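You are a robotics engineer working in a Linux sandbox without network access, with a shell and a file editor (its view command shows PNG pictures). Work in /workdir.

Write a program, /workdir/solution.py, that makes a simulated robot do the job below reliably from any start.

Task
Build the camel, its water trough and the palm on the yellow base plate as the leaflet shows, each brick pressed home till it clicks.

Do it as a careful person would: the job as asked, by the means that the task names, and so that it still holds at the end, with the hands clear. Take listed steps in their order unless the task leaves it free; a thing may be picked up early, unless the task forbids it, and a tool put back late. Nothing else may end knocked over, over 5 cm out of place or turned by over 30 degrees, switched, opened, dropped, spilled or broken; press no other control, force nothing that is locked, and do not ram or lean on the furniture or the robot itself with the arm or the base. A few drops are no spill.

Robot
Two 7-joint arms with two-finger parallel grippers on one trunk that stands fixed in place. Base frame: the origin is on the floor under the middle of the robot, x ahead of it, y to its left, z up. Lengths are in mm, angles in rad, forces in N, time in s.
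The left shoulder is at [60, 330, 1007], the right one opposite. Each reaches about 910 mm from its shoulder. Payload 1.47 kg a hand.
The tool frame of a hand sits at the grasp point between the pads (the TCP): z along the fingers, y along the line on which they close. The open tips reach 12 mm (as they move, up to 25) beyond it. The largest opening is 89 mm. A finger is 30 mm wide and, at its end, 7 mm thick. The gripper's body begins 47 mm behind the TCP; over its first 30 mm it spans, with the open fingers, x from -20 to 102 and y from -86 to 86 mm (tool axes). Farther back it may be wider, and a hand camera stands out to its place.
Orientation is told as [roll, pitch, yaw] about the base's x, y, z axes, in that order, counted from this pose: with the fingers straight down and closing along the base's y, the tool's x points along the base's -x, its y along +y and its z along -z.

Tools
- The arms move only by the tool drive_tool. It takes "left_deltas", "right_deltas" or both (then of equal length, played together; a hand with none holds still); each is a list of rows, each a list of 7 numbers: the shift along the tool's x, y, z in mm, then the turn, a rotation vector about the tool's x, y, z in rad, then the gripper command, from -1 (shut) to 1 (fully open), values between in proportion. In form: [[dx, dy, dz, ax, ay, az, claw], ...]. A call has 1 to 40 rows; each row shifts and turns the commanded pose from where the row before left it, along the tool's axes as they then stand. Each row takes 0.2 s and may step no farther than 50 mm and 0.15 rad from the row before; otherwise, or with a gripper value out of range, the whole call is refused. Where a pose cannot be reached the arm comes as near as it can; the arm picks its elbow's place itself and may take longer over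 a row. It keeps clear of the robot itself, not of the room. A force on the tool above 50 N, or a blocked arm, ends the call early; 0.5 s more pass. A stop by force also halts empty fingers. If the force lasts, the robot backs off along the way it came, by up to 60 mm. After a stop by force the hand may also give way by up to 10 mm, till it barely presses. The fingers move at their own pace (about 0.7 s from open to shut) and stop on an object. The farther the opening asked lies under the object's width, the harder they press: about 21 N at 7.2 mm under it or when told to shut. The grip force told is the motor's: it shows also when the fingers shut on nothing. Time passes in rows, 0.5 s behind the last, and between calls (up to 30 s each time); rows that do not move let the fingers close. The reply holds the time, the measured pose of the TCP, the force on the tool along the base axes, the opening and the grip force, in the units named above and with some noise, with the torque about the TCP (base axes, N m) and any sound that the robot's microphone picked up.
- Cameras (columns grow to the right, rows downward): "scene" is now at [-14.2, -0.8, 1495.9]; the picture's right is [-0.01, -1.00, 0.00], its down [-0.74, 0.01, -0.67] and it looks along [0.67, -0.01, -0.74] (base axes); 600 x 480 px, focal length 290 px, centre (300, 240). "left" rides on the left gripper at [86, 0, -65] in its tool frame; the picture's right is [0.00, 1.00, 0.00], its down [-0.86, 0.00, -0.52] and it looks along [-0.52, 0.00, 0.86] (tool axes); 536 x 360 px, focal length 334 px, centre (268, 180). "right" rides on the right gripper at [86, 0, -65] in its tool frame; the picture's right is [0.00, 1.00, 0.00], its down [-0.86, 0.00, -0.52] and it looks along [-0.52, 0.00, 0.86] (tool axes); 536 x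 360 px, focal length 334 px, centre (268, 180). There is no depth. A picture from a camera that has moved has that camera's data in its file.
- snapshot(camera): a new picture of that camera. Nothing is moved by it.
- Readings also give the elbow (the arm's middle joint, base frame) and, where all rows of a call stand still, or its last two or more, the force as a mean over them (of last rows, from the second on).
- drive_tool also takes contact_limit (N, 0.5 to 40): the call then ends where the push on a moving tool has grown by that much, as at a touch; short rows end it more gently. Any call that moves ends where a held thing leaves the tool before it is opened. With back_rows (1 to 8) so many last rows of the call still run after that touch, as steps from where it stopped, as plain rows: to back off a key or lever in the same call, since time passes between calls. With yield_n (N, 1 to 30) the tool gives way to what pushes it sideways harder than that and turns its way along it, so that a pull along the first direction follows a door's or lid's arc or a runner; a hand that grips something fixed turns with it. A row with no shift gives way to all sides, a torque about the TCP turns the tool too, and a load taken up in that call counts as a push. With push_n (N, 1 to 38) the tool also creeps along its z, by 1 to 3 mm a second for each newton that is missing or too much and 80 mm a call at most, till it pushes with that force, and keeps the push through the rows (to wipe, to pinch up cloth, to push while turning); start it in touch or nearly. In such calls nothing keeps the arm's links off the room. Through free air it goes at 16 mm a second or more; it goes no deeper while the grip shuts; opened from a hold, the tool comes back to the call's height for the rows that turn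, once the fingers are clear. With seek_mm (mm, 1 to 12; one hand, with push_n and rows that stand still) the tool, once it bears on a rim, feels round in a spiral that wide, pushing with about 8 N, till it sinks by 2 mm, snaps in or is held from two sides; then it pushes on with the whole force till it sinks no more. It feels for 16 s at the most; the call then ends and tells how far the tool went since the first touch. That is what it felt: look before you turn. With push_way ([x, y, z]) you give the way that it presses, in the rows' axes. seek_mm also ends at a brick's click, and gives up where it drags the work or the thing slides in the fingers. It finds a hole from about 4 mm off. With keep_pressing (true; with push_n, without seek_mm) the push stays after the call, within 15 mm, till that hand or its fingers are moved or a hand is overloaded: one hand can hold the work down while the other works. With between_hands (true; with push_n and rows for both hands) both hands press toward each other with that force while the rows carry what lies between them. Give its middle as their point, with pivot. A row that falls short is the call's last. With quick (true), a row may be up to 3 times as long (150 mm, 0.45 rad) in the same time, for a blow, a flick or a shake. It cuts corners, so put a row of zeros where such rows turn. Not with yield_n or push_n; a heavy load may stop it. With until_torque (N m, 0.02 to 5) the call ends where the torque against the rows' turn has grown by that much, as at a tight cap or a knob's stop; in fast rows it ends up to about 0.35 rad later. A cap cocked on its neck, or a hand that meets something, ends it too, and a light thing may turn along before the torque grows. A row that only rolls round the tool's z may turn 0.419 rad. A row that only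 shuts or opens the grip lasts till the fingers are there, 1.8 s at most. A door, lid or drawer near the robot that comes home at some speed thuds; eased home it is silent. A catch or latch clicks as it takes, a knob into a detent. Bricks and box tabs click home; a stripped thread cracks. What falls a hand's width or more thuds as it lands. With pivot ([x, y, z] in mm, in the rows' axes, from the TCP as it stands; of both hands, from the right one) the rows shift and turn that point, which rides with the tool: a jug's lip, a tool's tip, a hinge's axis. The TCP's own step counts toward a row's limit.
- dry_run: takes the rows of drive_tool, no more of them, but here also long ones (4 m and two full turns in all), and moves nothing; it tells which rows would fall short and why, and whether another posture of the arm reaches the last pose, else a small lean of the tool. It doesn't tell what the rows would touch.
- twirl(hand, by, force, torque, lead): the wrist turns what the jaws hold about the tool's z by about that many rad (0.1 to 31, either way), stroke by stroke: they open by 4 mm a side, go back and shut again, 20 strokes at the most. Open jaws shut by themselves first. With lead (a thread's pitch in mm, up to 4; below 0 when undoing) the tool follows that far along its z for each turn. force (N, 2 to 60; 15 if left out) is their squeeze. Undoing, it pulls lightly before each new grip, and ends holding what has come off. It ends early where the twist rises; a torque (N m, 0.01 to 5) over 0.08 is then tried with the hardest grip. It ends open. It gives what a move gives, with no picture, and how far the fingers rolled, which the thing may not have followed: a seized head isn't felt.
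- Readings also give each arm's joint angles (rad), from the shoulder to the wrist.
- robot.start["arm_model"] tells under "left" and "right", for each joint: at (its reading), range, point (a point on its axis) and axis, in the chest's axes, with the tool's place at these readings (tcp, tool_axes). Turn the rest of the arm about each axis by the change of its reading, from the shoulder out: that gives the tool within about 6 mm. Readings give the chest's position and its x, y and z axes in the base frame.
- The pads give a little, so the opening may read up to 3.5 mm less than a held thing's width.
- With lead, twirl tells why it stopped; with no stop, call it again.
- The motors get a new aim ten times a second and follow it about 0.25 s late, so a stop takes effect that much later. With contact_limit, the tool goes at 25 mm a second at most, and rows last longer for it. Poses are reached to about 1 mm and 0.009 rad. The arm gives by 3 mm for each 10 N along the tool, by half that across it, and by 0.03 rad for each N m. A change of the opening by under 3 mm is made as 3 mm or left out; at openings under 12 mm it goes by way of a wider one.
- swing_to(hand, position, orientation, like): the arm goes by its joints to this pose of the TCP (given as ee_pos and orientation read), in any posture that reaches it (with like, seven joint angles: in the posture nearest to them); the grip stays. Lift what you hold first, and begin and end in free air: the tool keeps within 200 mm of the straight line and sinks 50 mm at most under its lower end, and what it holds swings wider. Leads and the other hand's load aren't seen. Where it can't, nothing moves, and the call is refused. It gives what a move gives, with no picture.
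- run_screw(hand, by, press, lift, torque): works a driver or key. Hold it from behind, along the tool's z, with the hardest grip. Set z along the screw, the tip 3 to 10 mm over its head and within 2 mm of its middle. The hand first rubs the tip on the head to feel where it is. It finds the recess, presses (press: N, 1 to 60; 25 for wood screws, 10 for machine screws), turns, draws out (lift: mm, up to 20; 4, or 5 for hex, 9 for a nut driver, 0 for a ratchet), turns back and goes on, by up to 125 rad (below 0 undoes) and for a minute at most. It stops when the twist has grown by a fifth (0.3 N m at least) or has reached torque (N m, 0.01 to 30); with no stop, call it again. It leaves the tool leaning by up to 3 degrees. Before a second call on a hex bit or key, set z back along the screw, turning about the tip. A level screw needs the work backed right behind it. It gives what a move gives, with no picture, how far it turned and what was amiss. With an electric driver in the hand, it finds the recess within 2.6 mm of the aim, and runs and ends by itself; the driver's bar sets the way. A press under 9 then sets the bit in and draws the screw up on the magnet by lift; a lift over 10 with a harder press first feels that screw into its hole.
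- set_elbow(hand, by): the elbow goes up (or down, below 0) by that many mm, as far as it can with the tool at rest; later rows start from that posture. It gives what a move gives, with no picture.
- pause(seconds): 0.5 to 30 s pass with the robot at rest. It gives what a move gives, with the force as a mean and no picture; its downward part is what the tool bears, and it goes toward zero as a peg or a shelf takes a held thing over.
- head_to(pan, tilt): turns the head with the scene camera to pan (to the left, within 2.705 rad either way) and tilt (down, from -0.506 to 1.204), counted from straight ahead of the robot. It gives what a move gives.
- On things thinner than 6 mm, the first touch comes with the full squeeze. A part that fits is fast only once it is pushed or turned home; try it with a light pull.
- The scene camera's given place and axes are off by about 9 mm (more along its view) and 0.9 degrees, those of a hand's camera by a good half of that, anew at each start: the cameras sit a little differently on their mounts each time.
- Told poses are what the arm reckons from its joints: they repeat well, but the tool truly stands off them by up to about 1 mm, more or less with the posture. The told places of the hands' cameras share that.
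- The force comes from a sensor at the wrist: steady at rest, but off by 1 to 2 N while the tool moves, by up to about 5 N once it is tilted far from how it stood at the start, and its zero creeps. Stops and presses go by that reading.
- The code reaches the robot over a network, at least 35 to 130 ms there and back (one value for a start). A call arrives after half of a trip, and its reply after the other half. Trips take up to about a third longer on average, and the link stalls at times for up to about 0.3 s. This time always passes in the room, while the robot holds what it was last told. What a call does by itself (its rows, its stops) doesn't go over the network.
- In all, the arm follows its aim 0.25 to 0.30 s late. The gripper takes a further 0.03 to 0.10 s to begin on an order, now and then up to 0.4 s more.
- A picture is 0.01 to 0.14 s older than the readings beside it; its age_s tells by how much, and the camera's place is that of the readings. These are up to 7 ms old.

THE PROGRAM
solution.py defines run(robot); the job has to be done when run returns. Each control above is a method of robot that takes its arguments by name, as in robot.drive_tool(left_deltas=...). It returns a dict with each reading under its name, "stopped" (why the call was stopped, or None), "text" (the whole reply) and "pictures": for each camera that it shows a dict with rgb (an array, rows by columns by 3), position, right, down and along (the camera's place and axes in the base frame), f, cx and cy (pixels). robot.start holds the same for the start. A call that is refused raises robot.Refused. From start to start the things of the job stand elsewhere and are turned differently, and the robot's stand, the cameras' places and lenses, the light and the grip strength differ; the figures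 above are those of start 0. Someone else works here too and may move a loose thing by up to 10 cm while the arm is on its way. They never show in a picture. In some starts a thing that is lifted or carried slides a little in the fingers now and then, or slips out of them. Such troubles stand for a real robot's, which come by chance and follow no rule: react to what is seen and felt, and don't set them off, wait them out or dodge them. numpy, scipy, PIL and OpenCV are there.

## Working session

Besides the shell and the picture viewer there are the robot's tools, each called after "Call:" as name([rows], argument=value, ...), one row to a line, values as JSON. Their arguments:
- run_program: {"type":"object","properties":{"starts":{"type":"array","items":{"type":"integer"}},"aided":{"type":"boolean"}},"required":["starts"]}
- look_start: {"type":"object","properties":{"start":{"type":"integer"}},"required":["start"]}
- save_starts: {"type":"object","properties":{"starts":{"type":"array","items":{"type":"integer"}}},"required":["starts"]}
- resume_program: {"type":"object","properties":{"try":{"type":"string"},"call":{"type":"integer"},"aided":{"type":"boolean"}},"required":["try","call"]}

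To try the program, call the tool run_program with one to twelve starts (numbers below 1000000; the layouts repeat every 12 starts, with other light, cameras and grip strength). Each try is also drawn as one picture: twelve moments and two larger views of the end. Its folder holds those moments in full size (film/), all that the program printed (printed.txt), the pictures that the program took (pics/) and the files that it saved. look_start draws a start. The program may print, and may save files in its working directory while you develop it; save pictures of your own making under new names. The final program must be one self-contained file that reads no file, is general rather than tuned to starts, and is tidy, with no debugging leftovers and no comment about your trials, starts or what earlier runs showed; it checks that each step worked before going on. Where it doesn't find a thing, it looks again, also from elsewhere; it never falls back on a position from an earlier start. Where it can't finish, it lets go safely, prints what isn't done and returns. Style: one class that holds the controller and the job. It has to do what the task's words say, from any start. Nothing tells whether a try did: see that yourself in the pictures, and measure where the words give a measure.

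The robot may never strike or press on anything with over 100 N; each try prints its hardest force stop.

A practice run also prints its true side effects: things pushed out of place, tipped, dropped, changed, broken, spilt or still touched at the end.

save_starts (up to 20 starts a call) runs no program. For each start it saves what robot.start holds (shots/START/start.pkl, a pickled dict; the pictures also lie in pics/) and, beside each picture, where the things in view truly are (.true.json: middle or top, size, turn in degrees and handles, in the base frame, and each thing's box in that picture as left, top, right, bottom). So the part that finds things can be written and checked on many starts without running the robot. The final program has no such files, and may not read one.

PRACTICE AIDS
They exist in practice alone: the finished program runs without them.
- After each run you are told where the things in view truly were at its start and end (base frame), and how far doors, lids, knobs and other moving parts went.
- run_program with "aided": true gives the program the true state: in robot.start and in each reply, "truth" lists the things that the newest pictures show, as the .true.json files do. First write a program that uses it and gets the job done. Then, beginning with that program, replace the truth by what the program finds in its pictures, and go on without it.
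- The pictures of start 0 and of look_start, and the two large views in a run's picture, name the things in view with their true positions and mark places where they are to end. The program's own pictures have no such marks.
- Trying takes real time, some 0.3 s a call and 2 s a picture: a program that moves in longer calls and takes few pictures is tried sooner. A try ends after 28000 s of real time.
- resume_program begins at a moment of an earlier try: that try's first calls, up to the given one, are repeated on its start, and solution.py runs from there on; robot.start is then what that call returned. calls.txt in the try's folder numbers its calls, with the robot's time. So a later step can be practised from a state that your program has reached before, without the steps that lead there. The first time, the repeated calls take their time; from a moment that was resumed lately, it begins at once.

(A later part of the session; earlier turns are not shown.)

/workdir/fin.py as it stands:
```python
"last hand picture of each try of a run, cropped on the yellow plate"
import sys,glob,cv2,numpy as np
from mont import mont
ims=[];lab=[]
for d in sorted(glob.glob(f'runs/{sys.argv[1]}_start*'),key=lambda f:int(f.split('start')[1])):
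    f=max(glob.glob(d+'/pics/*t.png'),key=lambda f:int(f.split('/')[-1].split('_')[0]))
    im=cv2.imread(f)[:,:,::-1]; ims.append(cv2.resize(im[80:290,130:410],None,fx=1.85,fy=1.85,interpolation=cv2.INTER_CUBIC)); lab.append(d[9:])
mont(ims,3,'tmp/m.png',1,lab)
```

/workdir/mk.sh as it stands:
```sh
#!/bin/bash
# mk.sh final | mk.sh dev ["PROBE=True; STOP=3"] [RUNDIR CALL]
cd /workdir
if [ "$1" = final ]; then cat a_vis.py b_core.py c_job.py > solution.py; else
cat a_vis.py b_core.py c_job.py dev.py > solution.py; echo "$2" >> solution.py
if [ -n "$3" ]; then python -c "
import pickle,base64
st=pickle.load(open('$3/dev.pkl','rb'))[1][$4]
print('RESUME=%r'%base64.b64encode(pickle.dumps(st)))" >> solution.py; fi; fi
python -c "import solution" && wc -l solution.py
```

Call:
run_program(starts=[80,81,82,83,84,85,86,87,88,89,90,91])

```text
start 80: the program ran to its end; ended at 1287 s after 863 calls; force stops 0; side effects: none; picture: runs/029_start80/film.png
truly, at the start (base frame, mm): yellow base plate middle [689.0, 1.0, 745.0], turned -97.0 degrees; brown two-by-two brick middle [559.0, -128.0, 752.0], turned 68.0 degrees; brown two-by-two brick middle [705.0, -320.0, 752.0], turned -117.0 degrees; blue two-by-two brick middle [561.0, -202.0, 752.0], turned -71.0 degrees; orange two-by-two brick middle [783.0, 135.0, 752.0], turned -72.0 degrees; orange two-by-two brick middle [764.0, -200.0, 752.0], turned 95.0 degrees; orange two-by-eight brick middle [638.0, 255.0, 752.0], turned -92.0 degrees; orange two-by-two sloped brick middle [830.0, -192.0, 752.0], turned -92.0 degrees; red two-by-two brick middle [569.0, 336.0, 752.0], turned 64.0 degrees; orange two-by-two sloped brick middle [570.0, 217.0, 752.0], turned 83.0 degrees; orange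 two-by-two brick middle [654.0, -221.0, 752.0], turned -113.0 degrees; white two-by-two brick middle [615.0, -394.0, 752.0], turned -92.0 degrees; orange two-by-two brick middle [665.0, 452.0, 752.0], turned -78.0 degrees; orange two-by-three sloped brick middle [549.0, -441.0, 752.0], turned -83.0 degrees; brown two-by-two brick middle [738.0, 250.0, 752.0], turned 57.0 degrees; brown two-by-two brick middle [597.0, -342.0, 752.0], turned -76.0 degrees
truly, at the end (base frame, mm): yellow base plate middle [594.0, 32.0, 745.0], turned -91.0 degrees; brown two-by-two brick middle [593.0, -64.0, 758.0], turned -91.0 degrees; blue two-by-two brick middle [594.0, -16.0, 758.0], turned -91.0 degrees; orange two-by-eight brick middle [594.0, 64.0, 797.0], turned -91.0 degrees; orange two-by-two sloped brick middle [594.0, 48.0, 816.0], turned -91.0 degrees; red two-by-two brick middle [595.0, 80.0, 816.0], turned 89.0 degrees; orange two-by-two sloped brick middle [595.0, 112.0, 816.0], turned 89.0 degrees; white two-by-two brick middle [594.0, 80.0, 835.0], turned -91.0 degrees; orange two-by-two brick middle [594.0, 16.0, 816.0], turned -91.0 degrees; orange two-by-three sloped brick middle [594.0, 8.0, 854.0], turned -91.0 degrees; brown two-by-two brick middle [593.0, -64.0, 777.0], turned 90.0 degrees; brown two-by-two brick middle [593.0, -63.0, 796.0], turned -90.0 degrees; green two-by-four brick middle [593.0, -63.0, 854.0], turned 90.0 degrees; green two-by-four brick middle [593.0, -63.0, 835.0], turned 0.0 degrees; green two-by-two brick middle [593.0, -63.0, 873.0], turned 90.0 degrees
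Looking at its studs, because the brown 2x2 brick has slipped out of the right hand right over them.
Looking again, because the green 2x4 brick has slipped out of the right hand.
The camel, its trough and the palm are built.
built 20 calls 863 clock 1287.3 cpu 292

start 81: the program ran to its end; ended at 1325 s after 854 calls; force stops 0; side effects: none; picture: runs/029_start81/film.png
truly, at the start (base frame, mm): yellow base plate middle [688.0, -26.0, 745.0], turned -111.0 degrees; brown two-by-two brick middle [774.0, -199.0, 752.0], turned 93.0 degrees; brown two-by-two brick middle [652.0, -318.0, 752.0], turned -98.0 degrees; blue two-by-two brick middle [571.0, -99.0, 752.0], turned -96.0 degrees; orange two-by-two brick middle [730.0, 147.0, 752.0], turned -66.0 degrees; orange two-by-two brick middle [710.0, -261.0, 752.0], turned 103.0 degrees; orange two-by-eight brick middle [653.0, 307.0, 752.0], turned -91.0 degrees; orange two-by-two sloped brick middle [808.0, -110.0, 752.0], turned -108.0 degrees; red two-by-two brick middle [575.0, 336.0, 752.0], turned 95.0 degrees; orange two-by-two sloped brick middle [551.0, 282.0, 752.0], turned 81.0 degrees; orange two-by-two brick middle [603.0, -187.0, 752.0], turned -125.0 degrees; white two-by-two brick middle [638.0, -374.0, 752.0], turned -92.0 degrees; orange two-by-two brick middle [670.0, 414.0, 752.0], turned -104.0 degrees; orange two-by-three sloped brick middle [701.0, -424.0, 752.0], turned -73.0 degrees; brown two-by-two brick middle [645.0, 195.0, 752.0], turned 120.0 degrees; brown two-by-two brick middle [714.0, -357.0, 752.0], turned -93.0 degrees
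truly, at the end (base frame, mm): yellow base plate middle [591.0, 1.0, 745.0], turned -89.0 degrees; brown two-by-two brick middle [592.0, -94.0, 816.0], turned 91.0 degrees; brown two-by-two brick middle [592.0, -94.0, 758.0], turned -89.0 degrees; blue two-by-two brick middle [591.0, -47.0, 758.0], turned -89.0 degrees; orange two-by-two brick middle [591.0, -15.0, 816.0], turned -89.0 degrees; orange two-by-two brick middle [591.0, 18.0, 777.0], turned 91.0 degrees; orange two-by-eight brick middle [590.0, 33.0, 797.0], turned -89.0 degrees; orange two-by-two sloped brick middle [590.0, 18.0, 816.0], turned -89.0 degrees; red two-by-two brick middle [590.0, 50.0, 816.0], turned 91.0 degrees; orange two-by-two sloped brick middle [590.0, 81.0, 816.0], turned 91.0 degrees; orange two-by-two brick middle [590.0, 81.0, 777.0], turned -89.0 degrees; white two-by-two brick middle [590.0, 50.0, 835.0], turned -89.0 degrees; orange two-by-two brick middle [591.0, -14.0, 835.0], turned -89.0 degrees; orange two-by-three sloped brick middle [591.0, -22.0, 854.0], turned -89.0 degrees; brown two-by-two brick middle [592.0, -94.0, 777.0], turned -89.0 degrees; brown two-by-two brick middle [590.0, 81.0, 758.0], turned -89.0 degrees
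Looking at its studs, because the orange 2x2 sloped brick has slipped out of the left hand right over them.
The camel, its trough and the palm are built.
built 20 calls 854 clock 1324.6 cpu 310

start 82: the program ran to its end; ended at 1157 s after 776 calls; force stops 0; side effects: none; picture: runs/029_start82/film.png
truly, at the start (base frame, mm): yellow base plate middle [665.0, -3.0, 745.0], turned -91.0 degrees; brown two-by-two brick middle [557.0, -139.0, 752.0], turned 68.0 degrees; brown two-by-two brick middle [683.0, -346.0, 752.0], turned -83.0 degrees; blue two-by-two brick middle [624.0, -219.0, 752.0], turned -89.0 degrees; orange two-by-two brick middle [751.0, 125.0, 752.0], turned -123.0 degrees; orange two-by-two brick middle [710.0, -266.0, 752.0], turned 98.0 degrees; orange two-by-eight brick middle [642.0, 298.0, 752.0], turned -91.0 degrees; orange two-by-two sloped brick middle [746.0, -116.0, 752.0], turned -89.0 degrees; red two-by-two brick middle [550.0, 332.0, 752.0], turned 102.0 degrees; orange two-by-two sloped brick middle [563.0, 230.0, 752.0], turned 59.0 degrees; orange two-by-two brick middle [643.0, -270.0, 752.0], turned -89.0 degrees; white two-by-two brick middle [594.0, -395.0, 752.0], turned -102.0 degrees; orange two-by-two brick middle [782.0, 358.0, 752.0], turned -75.0 degrees; orange two-by-three sloped brick middle [706.0, -406.0, 752.0], turned -103.0 degrees; brown two-by-two brick middle [830.0, 300.0, 752.0], turned 62.0 degrees; brown two-by-two brick middle [576.0, -337.0, 752.0], turned -99.0 degrees
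truly, at the end (base frame, mm): yellow base plate middle [596.0, 12.0, 745.0], turned -91.0 degrees; brown two-by-two brick middle [597.0, 92.0, 758.0], turned 89.0 degrees; brown two-by-two brick middle [594.0, -84.0, 777.0], turned -91.0 degrees; blue two-by-two brick middle [595.0, -36.0, 758.0], turned -91.0 degrees; orange two-by-two brick middle [595.0, -4.0, 816.0], turned -91.0 degrees; orange two-by-two brick middle [596.0, 28.0, 777.0], turned 89.0 degrees; orange two-by-eight brick middle [596.0, 44.0, 797.0], turned -91.0 degrees; orange two-by-two sloped brick middle [596.0, 28.0, 816.0], turned -91.0 degrees; red two-by-two brick middle [596.0, 60.0, 816.0], turned 89.0 degrees; orange two-by-two sloped brick middle [597.0, 92.0, 816.0], turned 89.0 degrees; orange two-by-two brick middle [597.0, 92.0, 777.0], turned -91.0 degrees; white two-by-two brick middle [596.0, 60.0, 835.0], turned -91.0 degrees; orange two-by-two brick middle [595.0, -4.0, 835.0], turned -91.0 degrees; orange two-by-three sloped brick middle [595.0, -12.0, 854.0], turned -91.0 degrees; brown two-by-two brick middle [594.0, -84.0, 816.0], turned 89.0 degrees; brown two-by-two brick middle [594.0, -84.0, 758.0], turned -91.0 degrees
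The camel, its trough and the palm are built.
built 20 calls 776 clock 1157.2 cpu 220

start 83: the program ran to its end; ended at 1111 s after 776 calls; force stops 0; side effects: none; picture: runs/029_start83/film.png
truly, at the start (base frame, mm): yellow base plate middle [701.0, 30.0, 745.0], turned -53.0 degrees; brown two-by-two brick middle [656.0, -188.0, 752.0], turned 127.0 degrees; brown two-by-two brick middle [667.0, -338.0, 752.0], turned -70.0 degrees; blue two-by-two brick middle [562.0, -101.0, 752.0], turned -65.0 degrees; orange two-by-two brick middle [705.0, 172.0, 752.0], turned -83.0 degrees; orange two-by-two brick middle [819.0, -276.0, 752.0], turned 119.0 degrees; orange two-by-eight brick middle [638.0, 314.0, 752.0], turned -89.0 degrees; orange two-by-two sloped brick middle [772.0, -137.0, 752.0], turned -95.0 degrees; red two-by-two brick middle [545.0, 345.0, 752.0], turned 100.0 degrees; orange two-by-two sloped brick middle [610.0, 184.0, 752.0], turned 121.0 degrees; orange two-by-two brick middle [756.0, -264.0, 752.0], turned -115.0 degrees; white two-by-two brick middle [689.0, -280.0, 752.0], turned -52.0 degrees; orange two-by-two brick middle [710.0, 431.0, 752.0], turned -90.0 degrees; orange two-by-three sloped brick middle [552.0, -392.0, 752.0], turned -91.0 degrees; brown two-by-two brick middle [789.0, 241.0, 752.0], turned 72.0 degrees; brown two-by-two brick middle [554.0, -329.0, 752.0], turned -81.0 degrees
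truly, at the end (base frame, mm): yellow base plate middle [596.0, 18.0, 745.0], turned -89.0 degrees; brown two-by-two brick middle [598.0, -78.0, 777.0], turned -89.0 degrees; blue two-by-two brick middle [597.0, -30.0, 758.0], turned -89.0 degrees; orange two-by-two brick middle [595.0, 34.0, 777.0], turned -89.0 degrees; orange two-by-two brick middle [596.0, 2.0, 835.0], turned 91.0 degrees; orange two-by-eight brick middle [595.0, 50.0, 797.0], turned -89.0 degrees; orange two-by-two sloped brick middle [595.0, 34.0, 816.0], turned -89.0 degrees; red two-by-two brick middle [595.0, 66.0, 816.0], turned 91.0 degrees; orange two-by-two sloped brick middle [594.0, 98.0, 816.0], turned 91.0 degrees; orange two-by-two brick middle [594.0, 98.0, 777.0], turned -89.0 degrees; white two-by-two brick middle [594.0, 66.0, 835.0], turned -89.0 degrees; orange two-by-two brick middle [596.0, 2.0, 816.0], turned -89.0 degrees; orange two-by-three sloped brick middle [596.0, -6.0, 854.0], turned -89.0 degrees; brown two-by-two brick middle [598.0, -78.0, 758.0], turned -89.0 degrees; brown two-by-two brick middle [594.0, 98.0, 758.0], turned -89.0 degrees; brown two-by-two brick middle [598.0, -78.0, 796.0], turned 91.0 degrees
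The camel, its trough and the palm are built.
built 20 calls 776 clock 1110.7 cpu 213

start 84: the program ran to its end; ended at 1225 s after 825 calls; force stops 0; side effects: none; picture: runs/029_start84/film.png
truly, at the start (base frame, mm): yellow base plate middle [703.0, -20.0, 745.0], turned -113.0 degrees; brown two-by-two brick middle [598.0, -106.0, 752.0], turned 91.0 degrees; brown two-by-two brick middle [632.0, -339.0, 752.0], turned -82.0 degrees; blue two-by-two brick middle [586.0, -197.0, 752.0], turned -76.0 degrees; orange two-by-two brick middle [758.0, 145.0, 752.0], turned -107.0 degrees; orange two-by-two brick middle [660.0, -197.0, 752.0], turned 97.0 degrees; orange two-by-eight brick middle [648.0, 274.0, 752.0], turned -97.0 degrees; orange two-by-two sloped brick middle [800.0, -174.0, 752.0], turned -70.0 degrees; red two-by-two brick middle [579.0, 357.0, 752.0], turned 107.0 degrees; orange two-by-two sloped brick middle [557.0, 294.0, 752.0], turned 94.0 degrees; orange two-by-two brick middle [690.0, -311.0, 752.0], turned -87.0 degrees; white two-by-two brick middle [637.0, -399.0, 752.0], turned -102.0 degrees; orange two-by-two brick middle [681.0, 467.0, 752.0], turned -113.0 degrees; orange two-by-three sloped brick middle [645.0, -463.0, 752.0], turned -108.0 degrees; brown two-by-two brick middle [724.0, 312.0, 752.0], turned 78.0 degrees; brown two-by-two brick middle [546.0, -322.0, 752.0], turned -83.0 degrees
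truly, at the end (base frame, mm): yellow base plate middle [600.0, 18.0, 745.0], turned -88.0 degrees; brown two-by-two brick middle [597.0, 98.0, 758.0], turned -178.0 degrees; brown two-by-two brick middle [602.0, -78.0, 758.0], turned -88.0 degrees; blue two-by-two brick middle [601.0, -30.0, 758.0], turned -88.0 degrees; orange two-by-two brick middle [600.0, 2.0, 835.0], turned -88.0 degrees; orange two-by-two brick middle [597.0, 98.0, 777.0], turned 92.0 degrees; orange two-by-eight brick middle [599.0, 50.0, 797.0], turned -88.0 degrees; orange two-by-two sloped brick middle [599.0, 34.0, 816.0], turned -88.0 degrees; red two-by-two brick middle [598.0, 66.0, 816.0], turned 92.0 degrees; orange two-by-two sloped brick middle [597.0, 98.0, 816.0], turned 92.0 degrees; orange two-by-two brick middle [599.0, 34.0, 777.0], turned -88.0 degrees; white two-by-two brick middle [598.0, 66.0, 835.0], turned -88.0 degrees; orange two-by-two brick middle [600.0, 2.0, 816.0], turned -88.0 degrees; orange two-by-three sloped brick middle [600.0, -6.0, 854.0], turned -88.0 degrees; brown two-by-two brick middle [602.0, -78.0, 797.0], turned 92.0 degrees; brown two-by-two brick middle [599.0, 34.0, 758.0], turned -88.0 degrees
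Looking again, because the green 2x4 brick has slipped out of the left hand.
The camel, its trough and the palm are built.
built 20 calls 825 clock 1224.8 cpu 233

start 85: the program ran to its end; ended at 1121 s after 754 calls; force stops 0; side effects: none; picture: runs/029_start85/film.png
truly, at the start (base frame, mm): yellow base plate middle [729.0, 21.0, 745.0], turned -96.0 degrees; brown two-by-two brick middle [617.0, -134.0, 752.0], turned 58.0 degrees; brown two-by-two brick middle [782.0, -197.0, 752.0], turned -60.0 degrees; blue two-by-two brick middle [599.0, -214.0, 752.0], turned -72.0 degrees; orange two-by-two brick middle [727.0, 248.0, 752.0], turned -92.0 degrees; orange two-by-two brick middle [804.0, -287.0, 752.0], turned 79.0 degrees; orange two-by-eight brick middle [639.0, 312.0, 752.0], turned -93.0 degrees; orange two-by-two sloped brick middle [700.0, -156.0, 752.0], turned -95.0 degrees; red two-by-two brick middle [545.0, 345.0, 752.0], turned 99.0 degrees; orange two-by-two sloped brick middle [573.0, 232.0, 752.0], turned 103.0 degrees; orange two-by-two brick middle [643.0, -277.0, 752.0], turned -96.0 degrees; white two-by-two brick middle [639.0, -346.0, 752.0], turned -58.0 degrees; orange two-by-two brick middle [639.0, 463.0, 752.0], turned -71.0 degrees; orange two-by-three sloped brick middle [666.0, -460.0, 752.0], turned -77.0 degrees; brown two-by-two brick middle [777.0, 302.0, 752.0], turned 89.0 degrees; brown two-by-two brick middle [545.0, -361.0, 752.0], turned -89.0 degrees
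truly, at the end (base frame, mm): yellow base plate middle [599.0, 14.0, 745.0], turned -88.0 degrees; brown two-by-two brick middle [596.0, 94.0, 758.0], turned 92.0 degrees; blue two-by-two brick middle [600.0, -34.0, 758.0], turned -88.0 degrees; orange two-by-two brick middle [598.0, 30.0, 777.0], turned -88.0 degrees; orange two-by-two brick middle [599.0, -2.0, 835.0], turned 92.0 degrees; orange two-by-eight brick middle [597.0, 46.0, 797.0], turned -88.0 degrees; orange two-by-two sloped brick middle [598.0, 30.0, 816.0], turned -88.0 degrees; red two-by-two brick middle [597.0, 62.0, 816.0], turned 92.0 degrees; orange two-by-two sloped brick middle [596.0, 94.0, 816.0], turned 92.0 degrees; orange two-by-two brick middle [596.0, 94.0, 777.0], turned -88.0 degrees; white two-by-two brick middle [597.0, 62.0, 835.0], turned -88.0 degrees; orange two-by-two brick middle [599.0, -2.0, 816.0], turned -88.0 degrees; orange two-by-three sloped brick middle [600.0, -11.0, 854.0], turned -88.0 degrees; brown two-by-two brick middle [602.0, -82.0, 777.0], turned 92.0 degrees; brown two-by-two brick middle [598.0, 30.0, 758.0], turned -88.0 degrees; brown two-by-two brick middle [602.0, -82.0, 758.0], turned -88.0 degrees
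The camel, its trough and the palm are built.
built 20 calls 754 clock 1121.5 cpu 193

start 86: the program ran to its end; ended at 1082 s after 753 calls; force stops 0; side effects: none; picture: runs/029_start86/film.png
truly, at the start (base frame, mm): yellow base plate middle [717.0, -10.0, 745.0], turned -122.0 degrees; brown two-by-two brick middle [651.0, -199.0, 752.0], turned 73.0 degrees; brown two-by-two brick middle [716.0, -377.0, 752.0], turned -67.0 degrees; blue two-by-two brick middle [570.0, -95.0, 752.0], turned -126.0 degrees; orange two-by-two brick middle [718.0, 232.0, 752.0], turned -76.0 degrees; orange two-by-two brick middle [736.0, -288.0, 752.0], turned 82.0 degrees; orange two-by-eight brick middle [773.0, 227.0, 752.0], turned -88.0 degrees; orange two-by-two sloped brick middle [732.0, -217.0, 752.0], turned -73.0 degrees; red two-by-two brick middle [590.0, 353.0, 752.0], turned 94.0 degrees; orange two-by-two sloped brick middle [658.0, 229.0, 752.0], turned 95.0 degrees; orange two-by-two brick middle [551.0, -208.0, 752.0], turned -70.0 degrees; white two-by-two brick middle [667.0, -307.0, 752.0], turned -90.0 degrees; orange two-by-two brick middle [643.0, 360.0, 752.0], turned -105.0 degrees; orange two-by-three sloped brick middle [572.0, -452.0, 752.0], turned -104.0 degrees; brown two-by-two brick middle [666.0, 289.0, 752.0], turned 86.0 degrees; brown two-by-two brick middle [588.0, -365.0, 752.0], turned -104.0 degrees
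truly, at the end (base frame, mm): yellow base plate middle [588.0, 16.0, 745.0], turned -92.0 degrees; brown two-by-two brick middle [591.0, 96.0, 758.0], turned 88.0 degrees; brown two-by-two brick middle [585.0, -79.0, 777.0], turned -92.0 degrees; blue two-by-two brick middle [587.0, -32.0, 758.0], turned -92.0 degrees; orange two-by-two brick middle [588.0, 0.0, 816.0], turned -92.0 degrees; orange two-by-two brick middle [589.0, 32.0, 777.0], turned 88.0 degrees; orange two-by-eight brick middle [589.0, 48.0, 797.0], turned -92.0 degrees; orange two-by-two sloped brick middle [589.0, 32.0, 816.0], turned -92.0 degrees; red two-by-two brick middle [590.0, 64.0, 816.0], turned -2.0 degrees; orange two-by-two sloped brick middle [591.0, 96.0, 816.0], turned 88.0 degrees; orange two-by-two brick middle [591.0, 96.0, 777.0], turned -92.0 degrees; white two-by-two brick middle [590.0, 64.0, 835.0], turned -92.0 degrees; orange two-by-two brick middle [588.0, 0.0, 835.0], turned -92.0 degrees; orange two-by-three sloped brick middle [587.0, -8.0, 854.0], turned -92.0 degrees; brown two-by-two brick middle [585.0, -79.0, 797.0], turned 88.0 degrees; brown two-by-two brick middle [585.0, -79.0, 758.0], turned -92.0 degrees
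Looking again, because the blue 2x2 brick has slipped out of the right hand.
The camel, its trough and the palm are built.
built 20 calls 753 clock 1082.4 cpu 194

start 87: the program ran to its end; ended at 1209 s after 810 calls; force stops 0; side effects: none; picture: runs/029_start87/film.png
truly, at the start (base frame, mm): yellow base plate middle [678.0, -28.0, 745.0], turned -100.0 degrees; brown two-by-two brick middle [655.0, -213.0, 752.0], turned 96.0 degrees; brown two-by-two brick middle [639.0, -329.0, 752.0], turned -82.0 degrees; blue two-by-two brick middle [551.0, -176.0, 752.0], turned -88.0 degrees; orange two-by-two brick middle [764.0, 157.0, 752.0], turned -65.0 degrees; orange two-by-two brick middle [722.0, -275.0, 752.0], turned 83.0 degrees; orange two-by-eight brick middle [777.0, 316.0, 752.0], turned -79.0 degrees; orange two-by-two sloped brick middle [781.0, -230.0, 752.0], turned -124.0 degrees; red two-by-two brick middle [701.0, 413.0, 752.0], turned 125.0 degrees; orange two-by-two sloped brick middle [566.0, 285.0, 752.0], turned 101.0 degrees; orange two-by-two brick middle [635.0, -273.0, 752.0], turned -76.0 degrees; white two-by-two brick middle [646.0, -414.0, 752.0], turned -119.0 degrees; orange two-by-two brick middle [647.0, 363.0, 752.0], turned -93.0 degrees; orange two-by-three sloped brick middle [587.0, -410.0, 752.0], turned -97.0 degrees; brown two-by-two brick middle [673.0, 266.0, 752.0], turned 54.0 degrees; brown two-by-two brick middle [555.0, -350.0, 752.0], turned -73.0 degrees
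truly, at the end (base frame, mm): yellow base plate middle [589.0, 3.0, 745.0], turned -89.0 degrees; brown two-by-two brick middle [590.0, -93.0, 758.0], turned 91.0 degrees; brown two-by-two brick middle [590.0, -93.0, 777.0], turned -89.0 degrees; blue two-by-two brick middle [589.0, -45.0, 758.0], turned -89.0 degrees; orange two-by-two brick middle [589.0, -13.0, 835.0], turned -89.0 degrees; orange two-by-two brick middle [588.0, 19.0, 777.0], turned 91.0 degrees; orange two-by-eight brick middle [588.0, 35.0, 797.0], turned -89.0 degrees; orange two-by-two sloped brick middle [588.0, 19.0, 816.0], turned -89.0 degrees; red two-by-two brick middle [588.0, 51.0, 816.0], turned 91.0 degrees; orange two-by-two sloped brick middle [587.0, 83.0, 816.0], turned 91.0 degrees; orange two-by-two brick middle [589.0, -13.0, 816.0], turned -89.0 degrees; white two-by-two brick middle [588.0, 51.0, 835.0], turned -89.0 degrees; orange two-by-two brick middle [587.0, 83.0, 777.0], turned -89.0 degrees; orange two-by-three sloped brick middle [589.0, -21.0, 854.0], turned -88.0 degrees; brown two-by-two brick middle [588.0, 19.0, 758.0], turned 91.0 degrees; brown two-by-two brick middle [590.0, -93.0, 797.0], turned -89.0 degrees
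Looking at its studs, because the brown 2x2 brick has slipped out of the right hand right over them.
Looking again, because the brown 2x2 brick has slipped out of the left hand.
Looking again, because the green 2x4 brick has slipped out of the right hand.
The camel, its trough and the palm are built.
built 20 calls 810 clock 1209.2 cpu 251

start 88: the program ran to its end; ended at 1222 s after 806 calls; force stops 0; side effects: none; picture: runs/029_start88/film.png
truly, at the start (base frame, mm): yellow base plate middle [717.0, -37.0, 745.0], turned -102.0 degrees; brown two-by-two brick middle [584.0, -99.0, 752.0], turned 63.0 degrees; brown two-by-two brick middle [636.0, -316.0, 752.0], turned -92.0 degrees; blue two-by-two brick middle [642.0, -190.0, 752.0], turned -107.0 degrees; orange two-by-two brick middle [708.0, 238.0, 752.0], turned -103.0 degrees; orange two-by-two brick middle [791.0, -266.0, 752.0], turned 63.0 degrees; orange two-by-eight brick middle [640.0, 232.0, 752.0], turned -93.0 degrees; orange two-by-two sloped brick middle [835.0, -85.0, 752.0], turned -116.0 degrees; red two-by-two brick middle [588.0, 337.0, 752.0], turned 90.0 degrees; orange two-by-two sloped brick middle [589.0, 265.0, 752.0], turned 95.0 degrees; orange two-by-two brick middle [677.0, -256.0, 752.0], turned -91.0 degrees; white two-by-two brick middle [609.0, -401.0, 752.0], turned -74.0 degrees; orange two-by-two brick middle [657.0, 387.0, 752.0], turned -103.0 degrees; orange two-by-three sloped brick middle [544.0, -413.0, 752.0], turned -88.0 degrees; brown two-by-two brick middle [784.0, 256.0, 752.0], turned 119.0 degrees; brown two-by-two brick middle [584.0, -336.0, 752.0], turned -76.0 degrees
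truly, at the end (base frame, mm): yellow base plate middle [588.0, 1.0, 745.0], turned -91.0 degrees; brown two-by-two brick middle [587.0, -95.0, 777.0], turned 89.0 degrees; brown two-by-two brick middle [589.0, 17.0, 758.0], turned 179.0 degrees; blue two-by-two brick middle [588.0, -47.0, 758.0], turned -91.0 degrees; orange two-by-two brick middle [589.0, 17.0, 777.0], turned -91.0 degrees; orange two-by-two brick middle [588.0, -15.0, 835.0], turned 89.0 degrees; orange two-by-eight brick middle [589.0, 33.0, 797.0], turned 89.0 degrees; orange two-by-two sloped brick middle [589.0, 17.0, 816.0], turned -91.0 degrees; red two-by-two brick middle [589.0, 49.0, 816.0], turned 89.0 degrees; orange two-by-two sloped brick middle [589.0, 81.0, 816.0], turned 89.0 degrees; orange two-by-two brick middle [590.0, 81.0, 777.0], turned -91.0 degrees; white two-by-two brick middle [589.0, 49.0, 835.0], turned -91.0 degrees; orange two-by-two brick middle [588.0, -15.0, 816.0], turned -91.0 degrees; orange two-by-three sloped brick middle [588.0, -23.0, 854.0], turned -91.0 degrees; brown two-by-two brick middle [587.0, -95.0, 816.0], turned 89.0 degrees; brown two-by-two brick middle [587.0, -95.0, 758.0], turned -91.0 degrees
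Looking again, because the green 2x4 brick has slipped out of the left hand.
The camel, its trough and the palm are built.
built 20 calls 806 clock 1222.1 cpu 232

start 89: the program ran to its end; ended at 1143 s after 768 calls; force stops 0; side effects: none; picture: runs/029_start89/film.png
truly, at the start (base frame, mm): yellow base plate middle [684.0, 22.0, 745.0], turned -55.0 degrees; brown two-by-two brick middle [717.0, -146.0, 752.0], turned 80.0 degrees; brown two-by-two brick middle [641.0, -211.0, 752.0], turned -69.0 degrees; blue two-by-two brick middle [577.0, -125.0, 752.0], turned -93.0 degrees; orange two-by-two brick middle [719.0, 259.0, 752.0], turned -79.0 degrees; orange two-by-two brick middle [742.0, -272.0, 752.0], turned 97.0 degrees; orange two-by-eight brick middle [653.0, 233.0, 752.0], turned -96.0 degrees; orange two-by-two sloped brick middle [697.0, -216.0, 752.0], turned -83.0 degrees; red two-by-two brick middle [601.0, 340.0, 752.0], turned 83.0 degrees; orange two-by-two sloped brick middle [596.0, 271.0, 752.0], turned 77.0 degrees; orange two-by-two brick middle [651.0, -279.0, 752.0], turned -101.0 degrees; white two-by-two brick middle [702.0, -436.0, 752.0], turned -107.0 degrees; orange two-by-two brick middle [647.0, 444.0, 752.0], turned -101.0 degrees; orange two-by-three sloped brick middle [584.0, -399.0, 752.0], turned -69.0 degrees; brown two-by-two brick middle [783.0, 222.0, 752.0], turned 71.0 degrees; brown two-by-two brick middle [641.0, -334.0, 752.0], turned -71.0 degrees
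truly, at the end (base frame, mm): yellow base plate middle [597.0, 27.0, 745.0], turned -90.0 degrees; brown two-by-two brick middle [597.0, 107.0, 758.0], turned 90.0 degrees; brown two-by-two brick middle [597.0, 43.0, 758.0], turned -90.0 degrees; blue two-by-two brick middle [597.0, -21.0, 758.0], turned -90.0 degrees; orange two-by-two brick middle [597.0, 11.0, 816.0], turned -90.0 degrees; orange two-by-two brick middle [597.0, 43.0, 777.0], turned 90.0 degrees; orange two-by-eight brick middle [597.0, 59.0, 797.0], turned -90.0 degrees; orange two-by-two sloped brick middle [597.0, 43.0, 816.0], turned -90.0 degrees; red two-by-two brick middle [597.0, 75.0, 816.0], turned 90.0 degrees; orange two-by-two sloped brick middle [597.0, 107.0, 816.0], turned 90.0 degrees; orange two-by-two brick middle [597.0, 107.0, 777.0], turned -90.0 degrees; white two-by-two brick middle [597.0, 75.0, 835.0], turned -90.0 degrees; orange two-by-two brick middle [597.0, 11.0, 835.0], turned -90.0 degrees; orange two-by-three sloped brick middle [597.0, 3.0, 854.0], turned -90.0 degrees; brown two-by-two brick middle [596.0, -69.0, 797.0], turned -90.0 degrees; brown two-by-two brick middle [596.0, -69.0, 758.0], turned -90.0 degrees
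The camel, its trough and the palm are built.
built 20 calls 768 clock 1142.8 cpu 217

start 90: the program ran to its end; ended at 1097 s after 731 calls; force stops 0; side effects: none; picture: runs/029_start90/film.png
truly, at the start (base frame, mm): yellow base plate middle [682.0, 25.0, 745.0], turned -121.0 degrees; brown two-by-two brick middle [766.0, -192.0, 752.0], turned 99.0 degrees; brown two-by-two brick middle [643.0, -336.0, 752.0], turned -90.0 degrees; blue two-by-two brick middle [639.0, -216.0, 752.0], turned -97.0 degrees; orange two-by-two brick middle [764.0, 198.0, 752.0], turned -92.0 degrees; orange two-by-two brick middle [701.0, -258.0, 752.0], turned 128.0 degrees; orange two-by-eight brick middle [643.0, 226.0, 752.0], turned -82.0 degrees; orange two-by-two sloped brick middle [622.0, -154.0, 752.0], turned -53.0 degrees; red two-by-two brick middle [697.0, 383.0, 752.0], turned 88.0 degrees; orange two-by-two sloped brick middle [635.0, 340.0, 752.0], turned 74.0 degrees; orange two-by-two brick middle [564.0, -211.0, 752.0], turned -77.0 degrees; white two-by-two brick middle [639.0, -397.0, 752.0], turned -78.0 degrees; orange two-by-two brick middle [643.0, 442.0, 752.0], turned -78.0 degrees; orange two-by-three sloped brick middle [554.0, -406.0, 752.0], turned -95.0 degrees; brown two-by-two brick middle [710.0, 296.0, 752.0], turned 103.0 degrees; brown two-by-two brick middle [579.0, -316.0, 752.0], turned -84.0 degrees
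truly, at the end (base frame, mm): yellow base plate middle [598.0, 17.0, 745.0], turned -92.0 degrees; brown two-by-two brick middle [598.0, 33.0, 758.0], turned -92.0 degrees; blue two-by-two brick middle [596.0, -30.0, 758.0], turned -92.0 degrees; orange two-by-two brick middle [597.0, 1.0, 816.0], turned -92.0 degrees; orange two-by-two brick middle [598.0, 33.0, 777.0], turned 88.0 degrees; orange two-by-eight brick middle [599.0, 49.0, 797.0], turned -92.0 degrees; orange two-by-two sloped brick middle [598.0, 33.0, 816.0], turned -92.0 degrees; red two-by-two brick middle [599.0, 65.0, 816.0], turned 88.0 degrees; orange two-by-two sloped brick middle [600.0, 97.0, 816.0], turned 88.0 degrees; orange two-by-two brick middle [600.0, 97.0, 777.0], turned 178.0 degrees; white two-by-two brick middle [599.0, 65.0, 835.0], turned -92.0 degrees; orange two-by-two brick middle [597.0, 1.0, 835.0], turned -92.0 degrees; orange two-by-three sloped brick middle [597.0, -7.0, 854.0], turned -92.0 degrees; brown two-by-two brick middle [595.0, -79.0, 777.0], turned 88.0 degrees; brown two-by-two brick middle [600.0, 97.0, 758.0], turned -92.0 degrees; brown two-by-two brick middle [595.0, -78.0, 758.0], turned -92.0 degrees
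The camel, its trough and the palm are built.
built 20 calls 731 clock 1096.9 cpu 198

start 91: the program ran to its end; ended at 1084 s after 741 calls; force stops 0; side effects: none; picture: runs/029_start91/film.png
truly, at the start (base frame, mm): yellow base plate middle [712.0, 13.0, 745.0], turned -88.0 degrees; brown two-by-two brick middle [589.0, -147.0, 752.0], turned 102.0 degrees; brown two-by-two brick middle [764.0, -337.0, 752.0], turned -86.0 degrees; blue two-by-two brick middle [601.0, -92.0, 752.0], turned -99.0 degrees; orange two-by-two brick middle [694.0, 190.0, 752.0], turned -65.0 degrees; orange two-by-two brick middle [712.0, -141.0, 752.0], turned 101.0 degrees; orange two-by-eight brick middle [641.0, 308.0, 752.0], turned -86.0 degrees; orange two-by-two sloped brick middle [649.0, -181.0, 752.0], turned -100.0 degrees; red two-by-two brick middle [558.0, 328.0, 752.0], turned 89.0 degrees; orange two-by-two sloped brick middle [564.0, 245.0, 752.0], turned 56.0 degrees; orange two-by-two brick middle [642.0, -244.0, 752.0], turned -64.0 degrees; white two-by-two brick middle [630.0, -418.0, 752.0], turned -96.0 degrees; orange two-by-two brick middle [690.0, 441.0, 752.0], turned -100.0 degrees; orange two-by-three sloped brick middle [567.0, -394.0, 752.0], turned -95.0 degrees; brown two-by-two brick middle [772.0, 279.0, 752.0], turned 111.0 degrees; brown two-by-two brick middle [629.0, -331.0, 752.0], turned -51.0 degrees
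truly, at the end (base frame, mm): yellow base plate middle [605.0, 18.0, 745.0], turned -92.0 degrees; brown two-by-two brick middle [602.0, -78.0, 777.0], turned -92.0 degrees; blue two-by-two brick middle [603.0, -30.0, 758.0], turned -92.0 degrees; orange two-by-eight brick middle [606.0, 50.0, 797.0], turned -92.0 degrees; orange two-by-two sloped brick middle [605.0, 34.0, 816.0], turned -92.0 degrees; red two-by-two brick middle [606.0, 66.0, 816.0], turned 88.0 degrees; orange two-by-two sloped brick middle [607.0, 98.0, 816.0], turned 88.0 degrees; white two-by-two brick middle [606.0, 66.0, 835.0], turned -92.0 degrees; orange two-by-two brick middle [604.0, 2.0, 835.0], turned -92.0 degrees; orange two-by-three sloped brick middle [604.0, -6.0, 854.0], turned -92.0 degrees; brown two-by-two brick middle [602.0, -78.0, 758.0], turned -92.0 degrees; brown two-by-two brick middle [602.0, -78.0, 796.0], turned 88.0 degrees; green two-by-four brick middle [602.0, -78.0, 854.0], turned 88.0 degrees; green two-by-four brick middle [602.0, -78.0, 835.0], turned -2.0 degrees; green two-by-two brick middle [602.0, -78.0, 873.0], turned 88.0 degrees
The camel, its trough and the palm are built.
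built 20 calls 741 clock 1083.7 cpu 193
```

```bash
cd /workdir && ./mk.sh final && cmp solution.py v5/solution.py; python fin.py 029 && python sm.py 029 | cut -c1-420; for d in runs/029_start* runs/027_start*; do echo $d $(grep -o "click" $d/log.txt | wc -l) $(grep -o " pop" $d/log.txt | wc -l) $(grep -o thud $d/log.txt | wc -l); done
```

```text
1815 solution.py
start80 t 1274.2 step 20  | 0: swing swing find@29 | 1: sh find@72 seekT PICKF@78 S bring | 6: miss(0.8,3.1) aboveT | 9: S | 12: S | 14: aboveF find@556 strayT S miss(0.0,5.0) | 18: S LOSE@744 find@746 seekT | 19: S | 20: find@856
start81 t 1312.3 step 20  | 0: swing find@28 | 1: find@68 SURVEY@71 SURVEY@81 S bring S | 6: miss(0.6,3.3) aboveT | 7: find@344 strayT S | 9: S miss(3.4,0.6) aboveT | 17: S | 18: swing | 19: S LINEF@790 pd | 20: find@850
start82 t 1143.6 step 20  | 0: swing find@28 | 1: find@68 SURVEY@71 SURVEY@81 bring | 6: miss(0.2,3.7) aboveT | 9: S | 11: S | 12: S | 17: S | 19: S | 20: find@772
start83 t 1097.0 step 20  | 0: swing swing find@29 | 1: S S bring | 6: miss(0.7,3.2) aboveT | 9: S | 12: S | 17: S | 19: S | 20: find@772
start84 t 1212.2 step 20  | 0: swing find@28 | 1: find@68 SURVEY@71 SURVEY@81 S bring LINEF@129 pd | 5: find@252 seekT PICKF@258 | 6: miss(0.6,3.1) aboveT | 9: S | 11: miss(0.1,4.3) | 12: S | 14: miss(0.1,5.0) | 18: LOSE@727 find@729 seekT | 20: find@821
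start85 t 1107.8 step 20  | 0: swing find@28 | 1: S bring PICKF@98 S | 6: miss(0.4,3.2) aboveT | 9: miss(2.7,0.1) aboveT | 12: S | 17: S | 20: find@750
start86 t 1069.3 step 20  | 0: find@27 | 1: S bring | 3: LOSE@166 find@168 seekT | 4: miss(0.0,4.8) | 6: S miss(0.1,3.3) aboveT | 19: S | 20: find@749
start87 t 1195.8 step 20  | 0: swing swing find@29 swing | 1: bring find@102 strayT S | 5: swing | 6: miss(0.6,3.1) aboveT | 9: S | 12: S | 17: LOSE@649 find@651 seekT | 18: LOSE@697 find@699 seekT | 19: S | 20: find@806
start88 t 1208.6 step 20  | 0: swing find@28 | 1: find@65 SURVEY@68 SURVEY@78 S S bring | 6: miss(0.5,3.4) aboveT | 9: S | 12: S | 14: miss(0.1,4.5) | 16: swing | 17: S | 18: LOSE@709 find@711 seekT | 20: find@802
start89 t 1123.3 step 20  | 0: swing find@28 | 1: bring | 2: PICKF@122 find@122 SURVEY@125 swing SURVEY@136 | 6: miss(0.2,3.5) aboveT | 17: S | 18: S | 19: S | 20: find@764
start90 t 1083.6 step 20  | 0: find@27 | 1: bring swing | 4: PICKF@172 | 6: miss(0.6,3.4) aboveT | 13: miss(0.1,4.1) | 17: S | 19: S | 20: find@727
start91 t 1070.6 step 20  | 0: swing find@28 | 1: S bring | 3: miss(0.2,4.3) | 6: miss(0.7,3.4) aboveT | 18: S | 19: S | 20: find@737
runs/029_start80 20 0 1
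runs/029_start81 20 0 0
runs/029_start82 20 0 0
runs/029_start83 20 0 0
runs/029_start84 20 0 1
runs/029_start85 20 0 0
runs/029_start86 20 0 0
runs/029_start87 20 0 1
runs/029_start88 20 0 1
runs/029_start89 20 0 0
runs/029_start90 20 0 0
runs/029_start91 20 0 0
runs/027_start49 20 0 0
runs/027_start54 20 0 0
runs/027_start55 20 0 0
runs/027_start56 21 1 0
runs/027_start60 20 0 0
runs/027_start61 20 0 0
runs/027_start62 20 0 0
runs/027_start63 20 0 0
runs/027_start64 20 0 0
runs/027_start65 20 0 0
runs/027_start66 20 0 1
runs/027_start67 20 0 0
```

View /workdir/tmp/m.png

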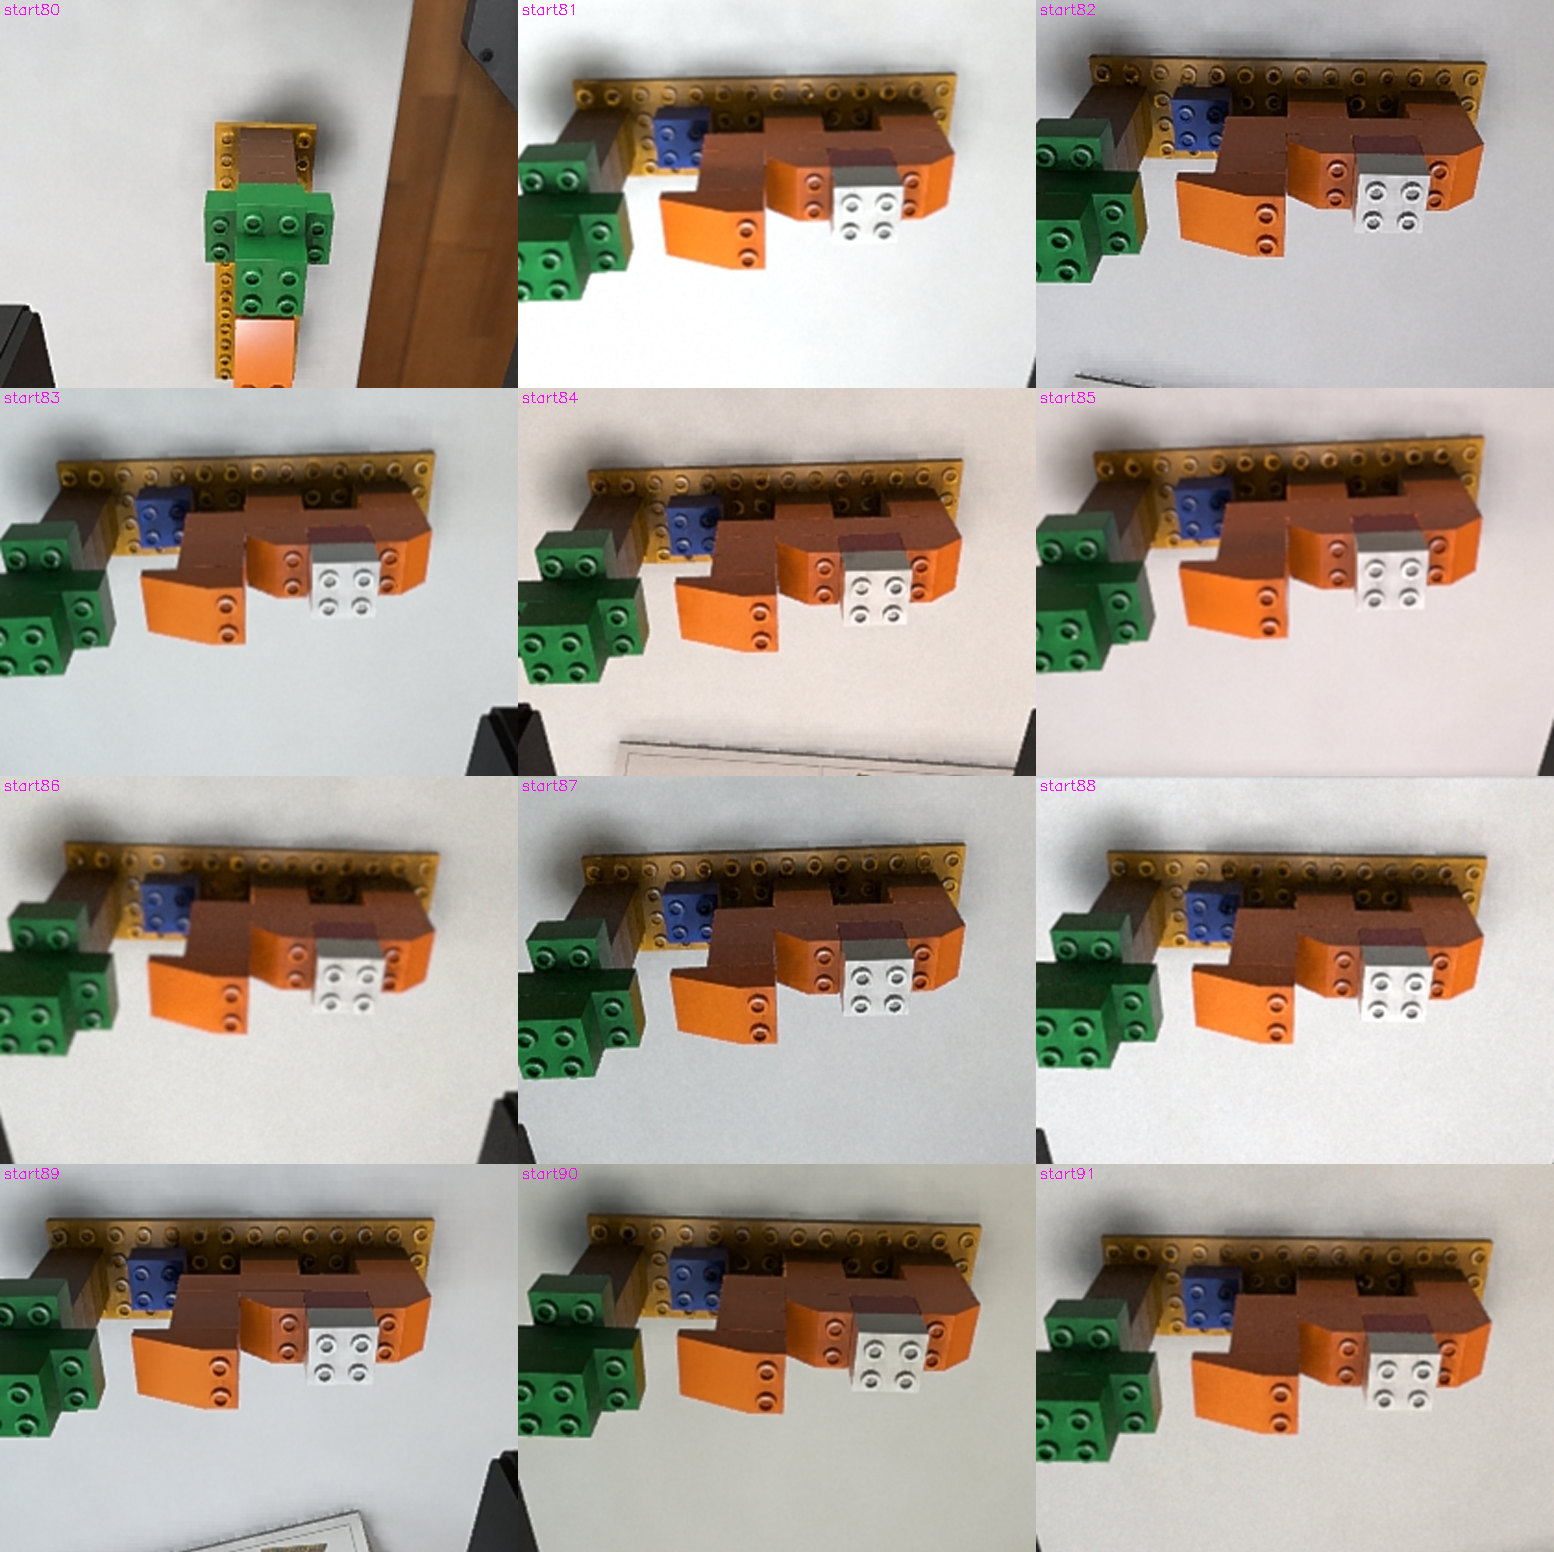

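```bash
cd /workdir && awk '$1>=848' runs/029_start80/log.txt | cut -c1-200; ls runs/029_start80/pics | tail -6; cat dbg.py | head -40
```

```text
 848 1240.6  . r 1 REL[0.16 -0.13 -3.69 0.29 -0.39 -0.41] F [0.5, -0.5, 5.0] M [0.14, 0.07, -0.02] w 31.7 g 28.2   
 849 1241.4  . r 1 REL[-0.04 -0.12 -3.39 0.17 -0.04 -0.41] F [0.3, -0.7, 8.5] M [0.15, 0.02, -0.02] w 31.7 g 27.9   
 850 1242.2  . r 1 REL[0.05 -0.02 -1.39 0.35 -0.16 -0.41] F [2.1, 0.5, 9.0] M [0.16, 0.04, -0.02] w 31.7 g 27.6   
 851 1243.0  . r 1 REL[0.24 0.29 -0.39 0.35 -0.27 -0.41] F [0.5, 0.1, 11.6] M [0.11, 0.04, -0.02] w 31.7 g 28.4 click  
 852 1243.8  . r 1 REL[0.14 0.09 -0.39 -0.05 -0.1 -0.41] F [0.0, -1.1, 1.9] M [0.09, 0.11, -0.02] w 31.7 g 28.6   
 852 1243.8 < press True sunk 3.3 level 0.4
 852 1243.8 > let_go right
 854 1246.2 < let_go <green 2x2 [593.65 -64.2 861.8 0.03 0.07 89.42]>
 854 1246.2 > standing_proud right <green 2x2 [593.65 -64.2 861.8 0.03 0.07 89.42]> [96.0 0.0 121.6 0.0 0.0 180.0]
 856 1247.2  LOOK right [592.9 -63.3 934.7 -179.83 -0.29 -90.39] J [ 0.61  0.46 -0.18  1.53  0.08  1.16  2.  ] [ 209. -237. 1247.]
 856 1247.2  model True [595.95 31.1 739.96 0.09 -0.13 -91.08] q 0.56
 856 1247.2 < standing_proud 0.05
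 856 1247.2 > inspect
 856 1247.2  > find_model right
 859 1258.6   LOOK right [522.4 31.0 1020.7 179.77 0.17 -179.94] J [ 0.24  0.44  0.57  1.38 -0.23  1.39 -2.34] [ 213. -264. 1254.]
 859 1258.6   > spot_model <view>
 859 1258.6   < spot_model False
 862 1274.2   LOOK right [596.8 -152.2 1020.1 180.0 0.11 -89.47] J [ 0.4   0.31 -0.1   1.5   0.03  1.34  1.86] [ 189. -281. 1271.]
 862 1274.2   > spot_model <view>
 862 1274.2   < spot_model True
 862 1274.2  < find_model <view>
912_right.json
912_right.png
915_right.json
915_right.png
918_right.json
918_right.png
import sys,json,pickle,glob,time
exec(open('a_vis.py').read()+open('b_core.py').read()+open('c_job.py').read())
from t5 import pr,draw,mont
np.set_printoptions(precision=2,suppress=True,linewidth=200)
class Fake:
    start=pickle.load(open('shots/0/start.pkl','rb'))
_c={}
def shots(run):
    if run not in _c: _c[run]=pickle.load(open(f'runs/{run}/dev.pkl','rb'))[0]
    return _c[run]
def picture(run,n):
    S=shots(run); k=[s[0] for s in S].index(n); hand=S[k][1]
    j=sum(s[1]==hand for s in S[:k])
    f=[f for f in sorted(glob.glob(f'runs/{run}/pics/*_{hand}.png'),key=lambda f:int(f.split('/')[-1].split('_')[0])) if '/000_' not in f][j]
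    p=json.load(open(f[:-3]+'json')); p['rgb']=cv2.imread(f)[:,:,::-1].copy(); return p,S[k]
def at(run,n):
    "controller state and view just after the look with call number n"
    from copy import deepcopy
    p,(n,hand,T,w,st,truth)=picture(run,n); c=CamelBuilder(Fake)
    for k,v in deepcopy(st).items(): setattr(c,k,v)
    c.reading=dict(c.reading); c.reading[hand+'_width']=w; c.reading[hand+'_ee_pos']=T[:3,3]
    c.reading[hand+'_orientation']=Rotation.from_matrix((T@frame(turn=(0,-np.pi,0)))[:3,:3]).as_euler('xyz')
    c.robot=SimpleNamespace(snapshot=lambda camera:{'pictures':{hand:p}},pause=lambda **k:c.reading); c.active=hand
    v=c.look(hand); v.truth=truth; v.p=p; return c,v
def overlay(c,v,scale=1.5):
    it=[([(b.shape,SAME)],b.place) for b in c.loose if apart(b.place,v.camera)<450]+[(c.built,c.plate)]
    if c.held is not None: it.append(([(c.held.shape,SAME)],v.tool@c.held.hold))
    return draw(v,it,scale)
if __name__=='__main__':
    run=sys.argv[1]; ns=eval(sys.argv[2]); sc=float(sys.argv[4]) if len(sys.argv)>4 else 1.5; ims=[]
    for n in ns:
        c,v=at(run,n); ims.append(overlay(c,v,sc) if len(sys.argv)<6 else cv2.resize(v.rgb.astype(np.uint8),None,fx=sc,fy=sc,interpolation=cv2.INTER_CUBIC))
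    mont(ims,int(sys.argv[3]),'tmp/m.png',1,ns)
```

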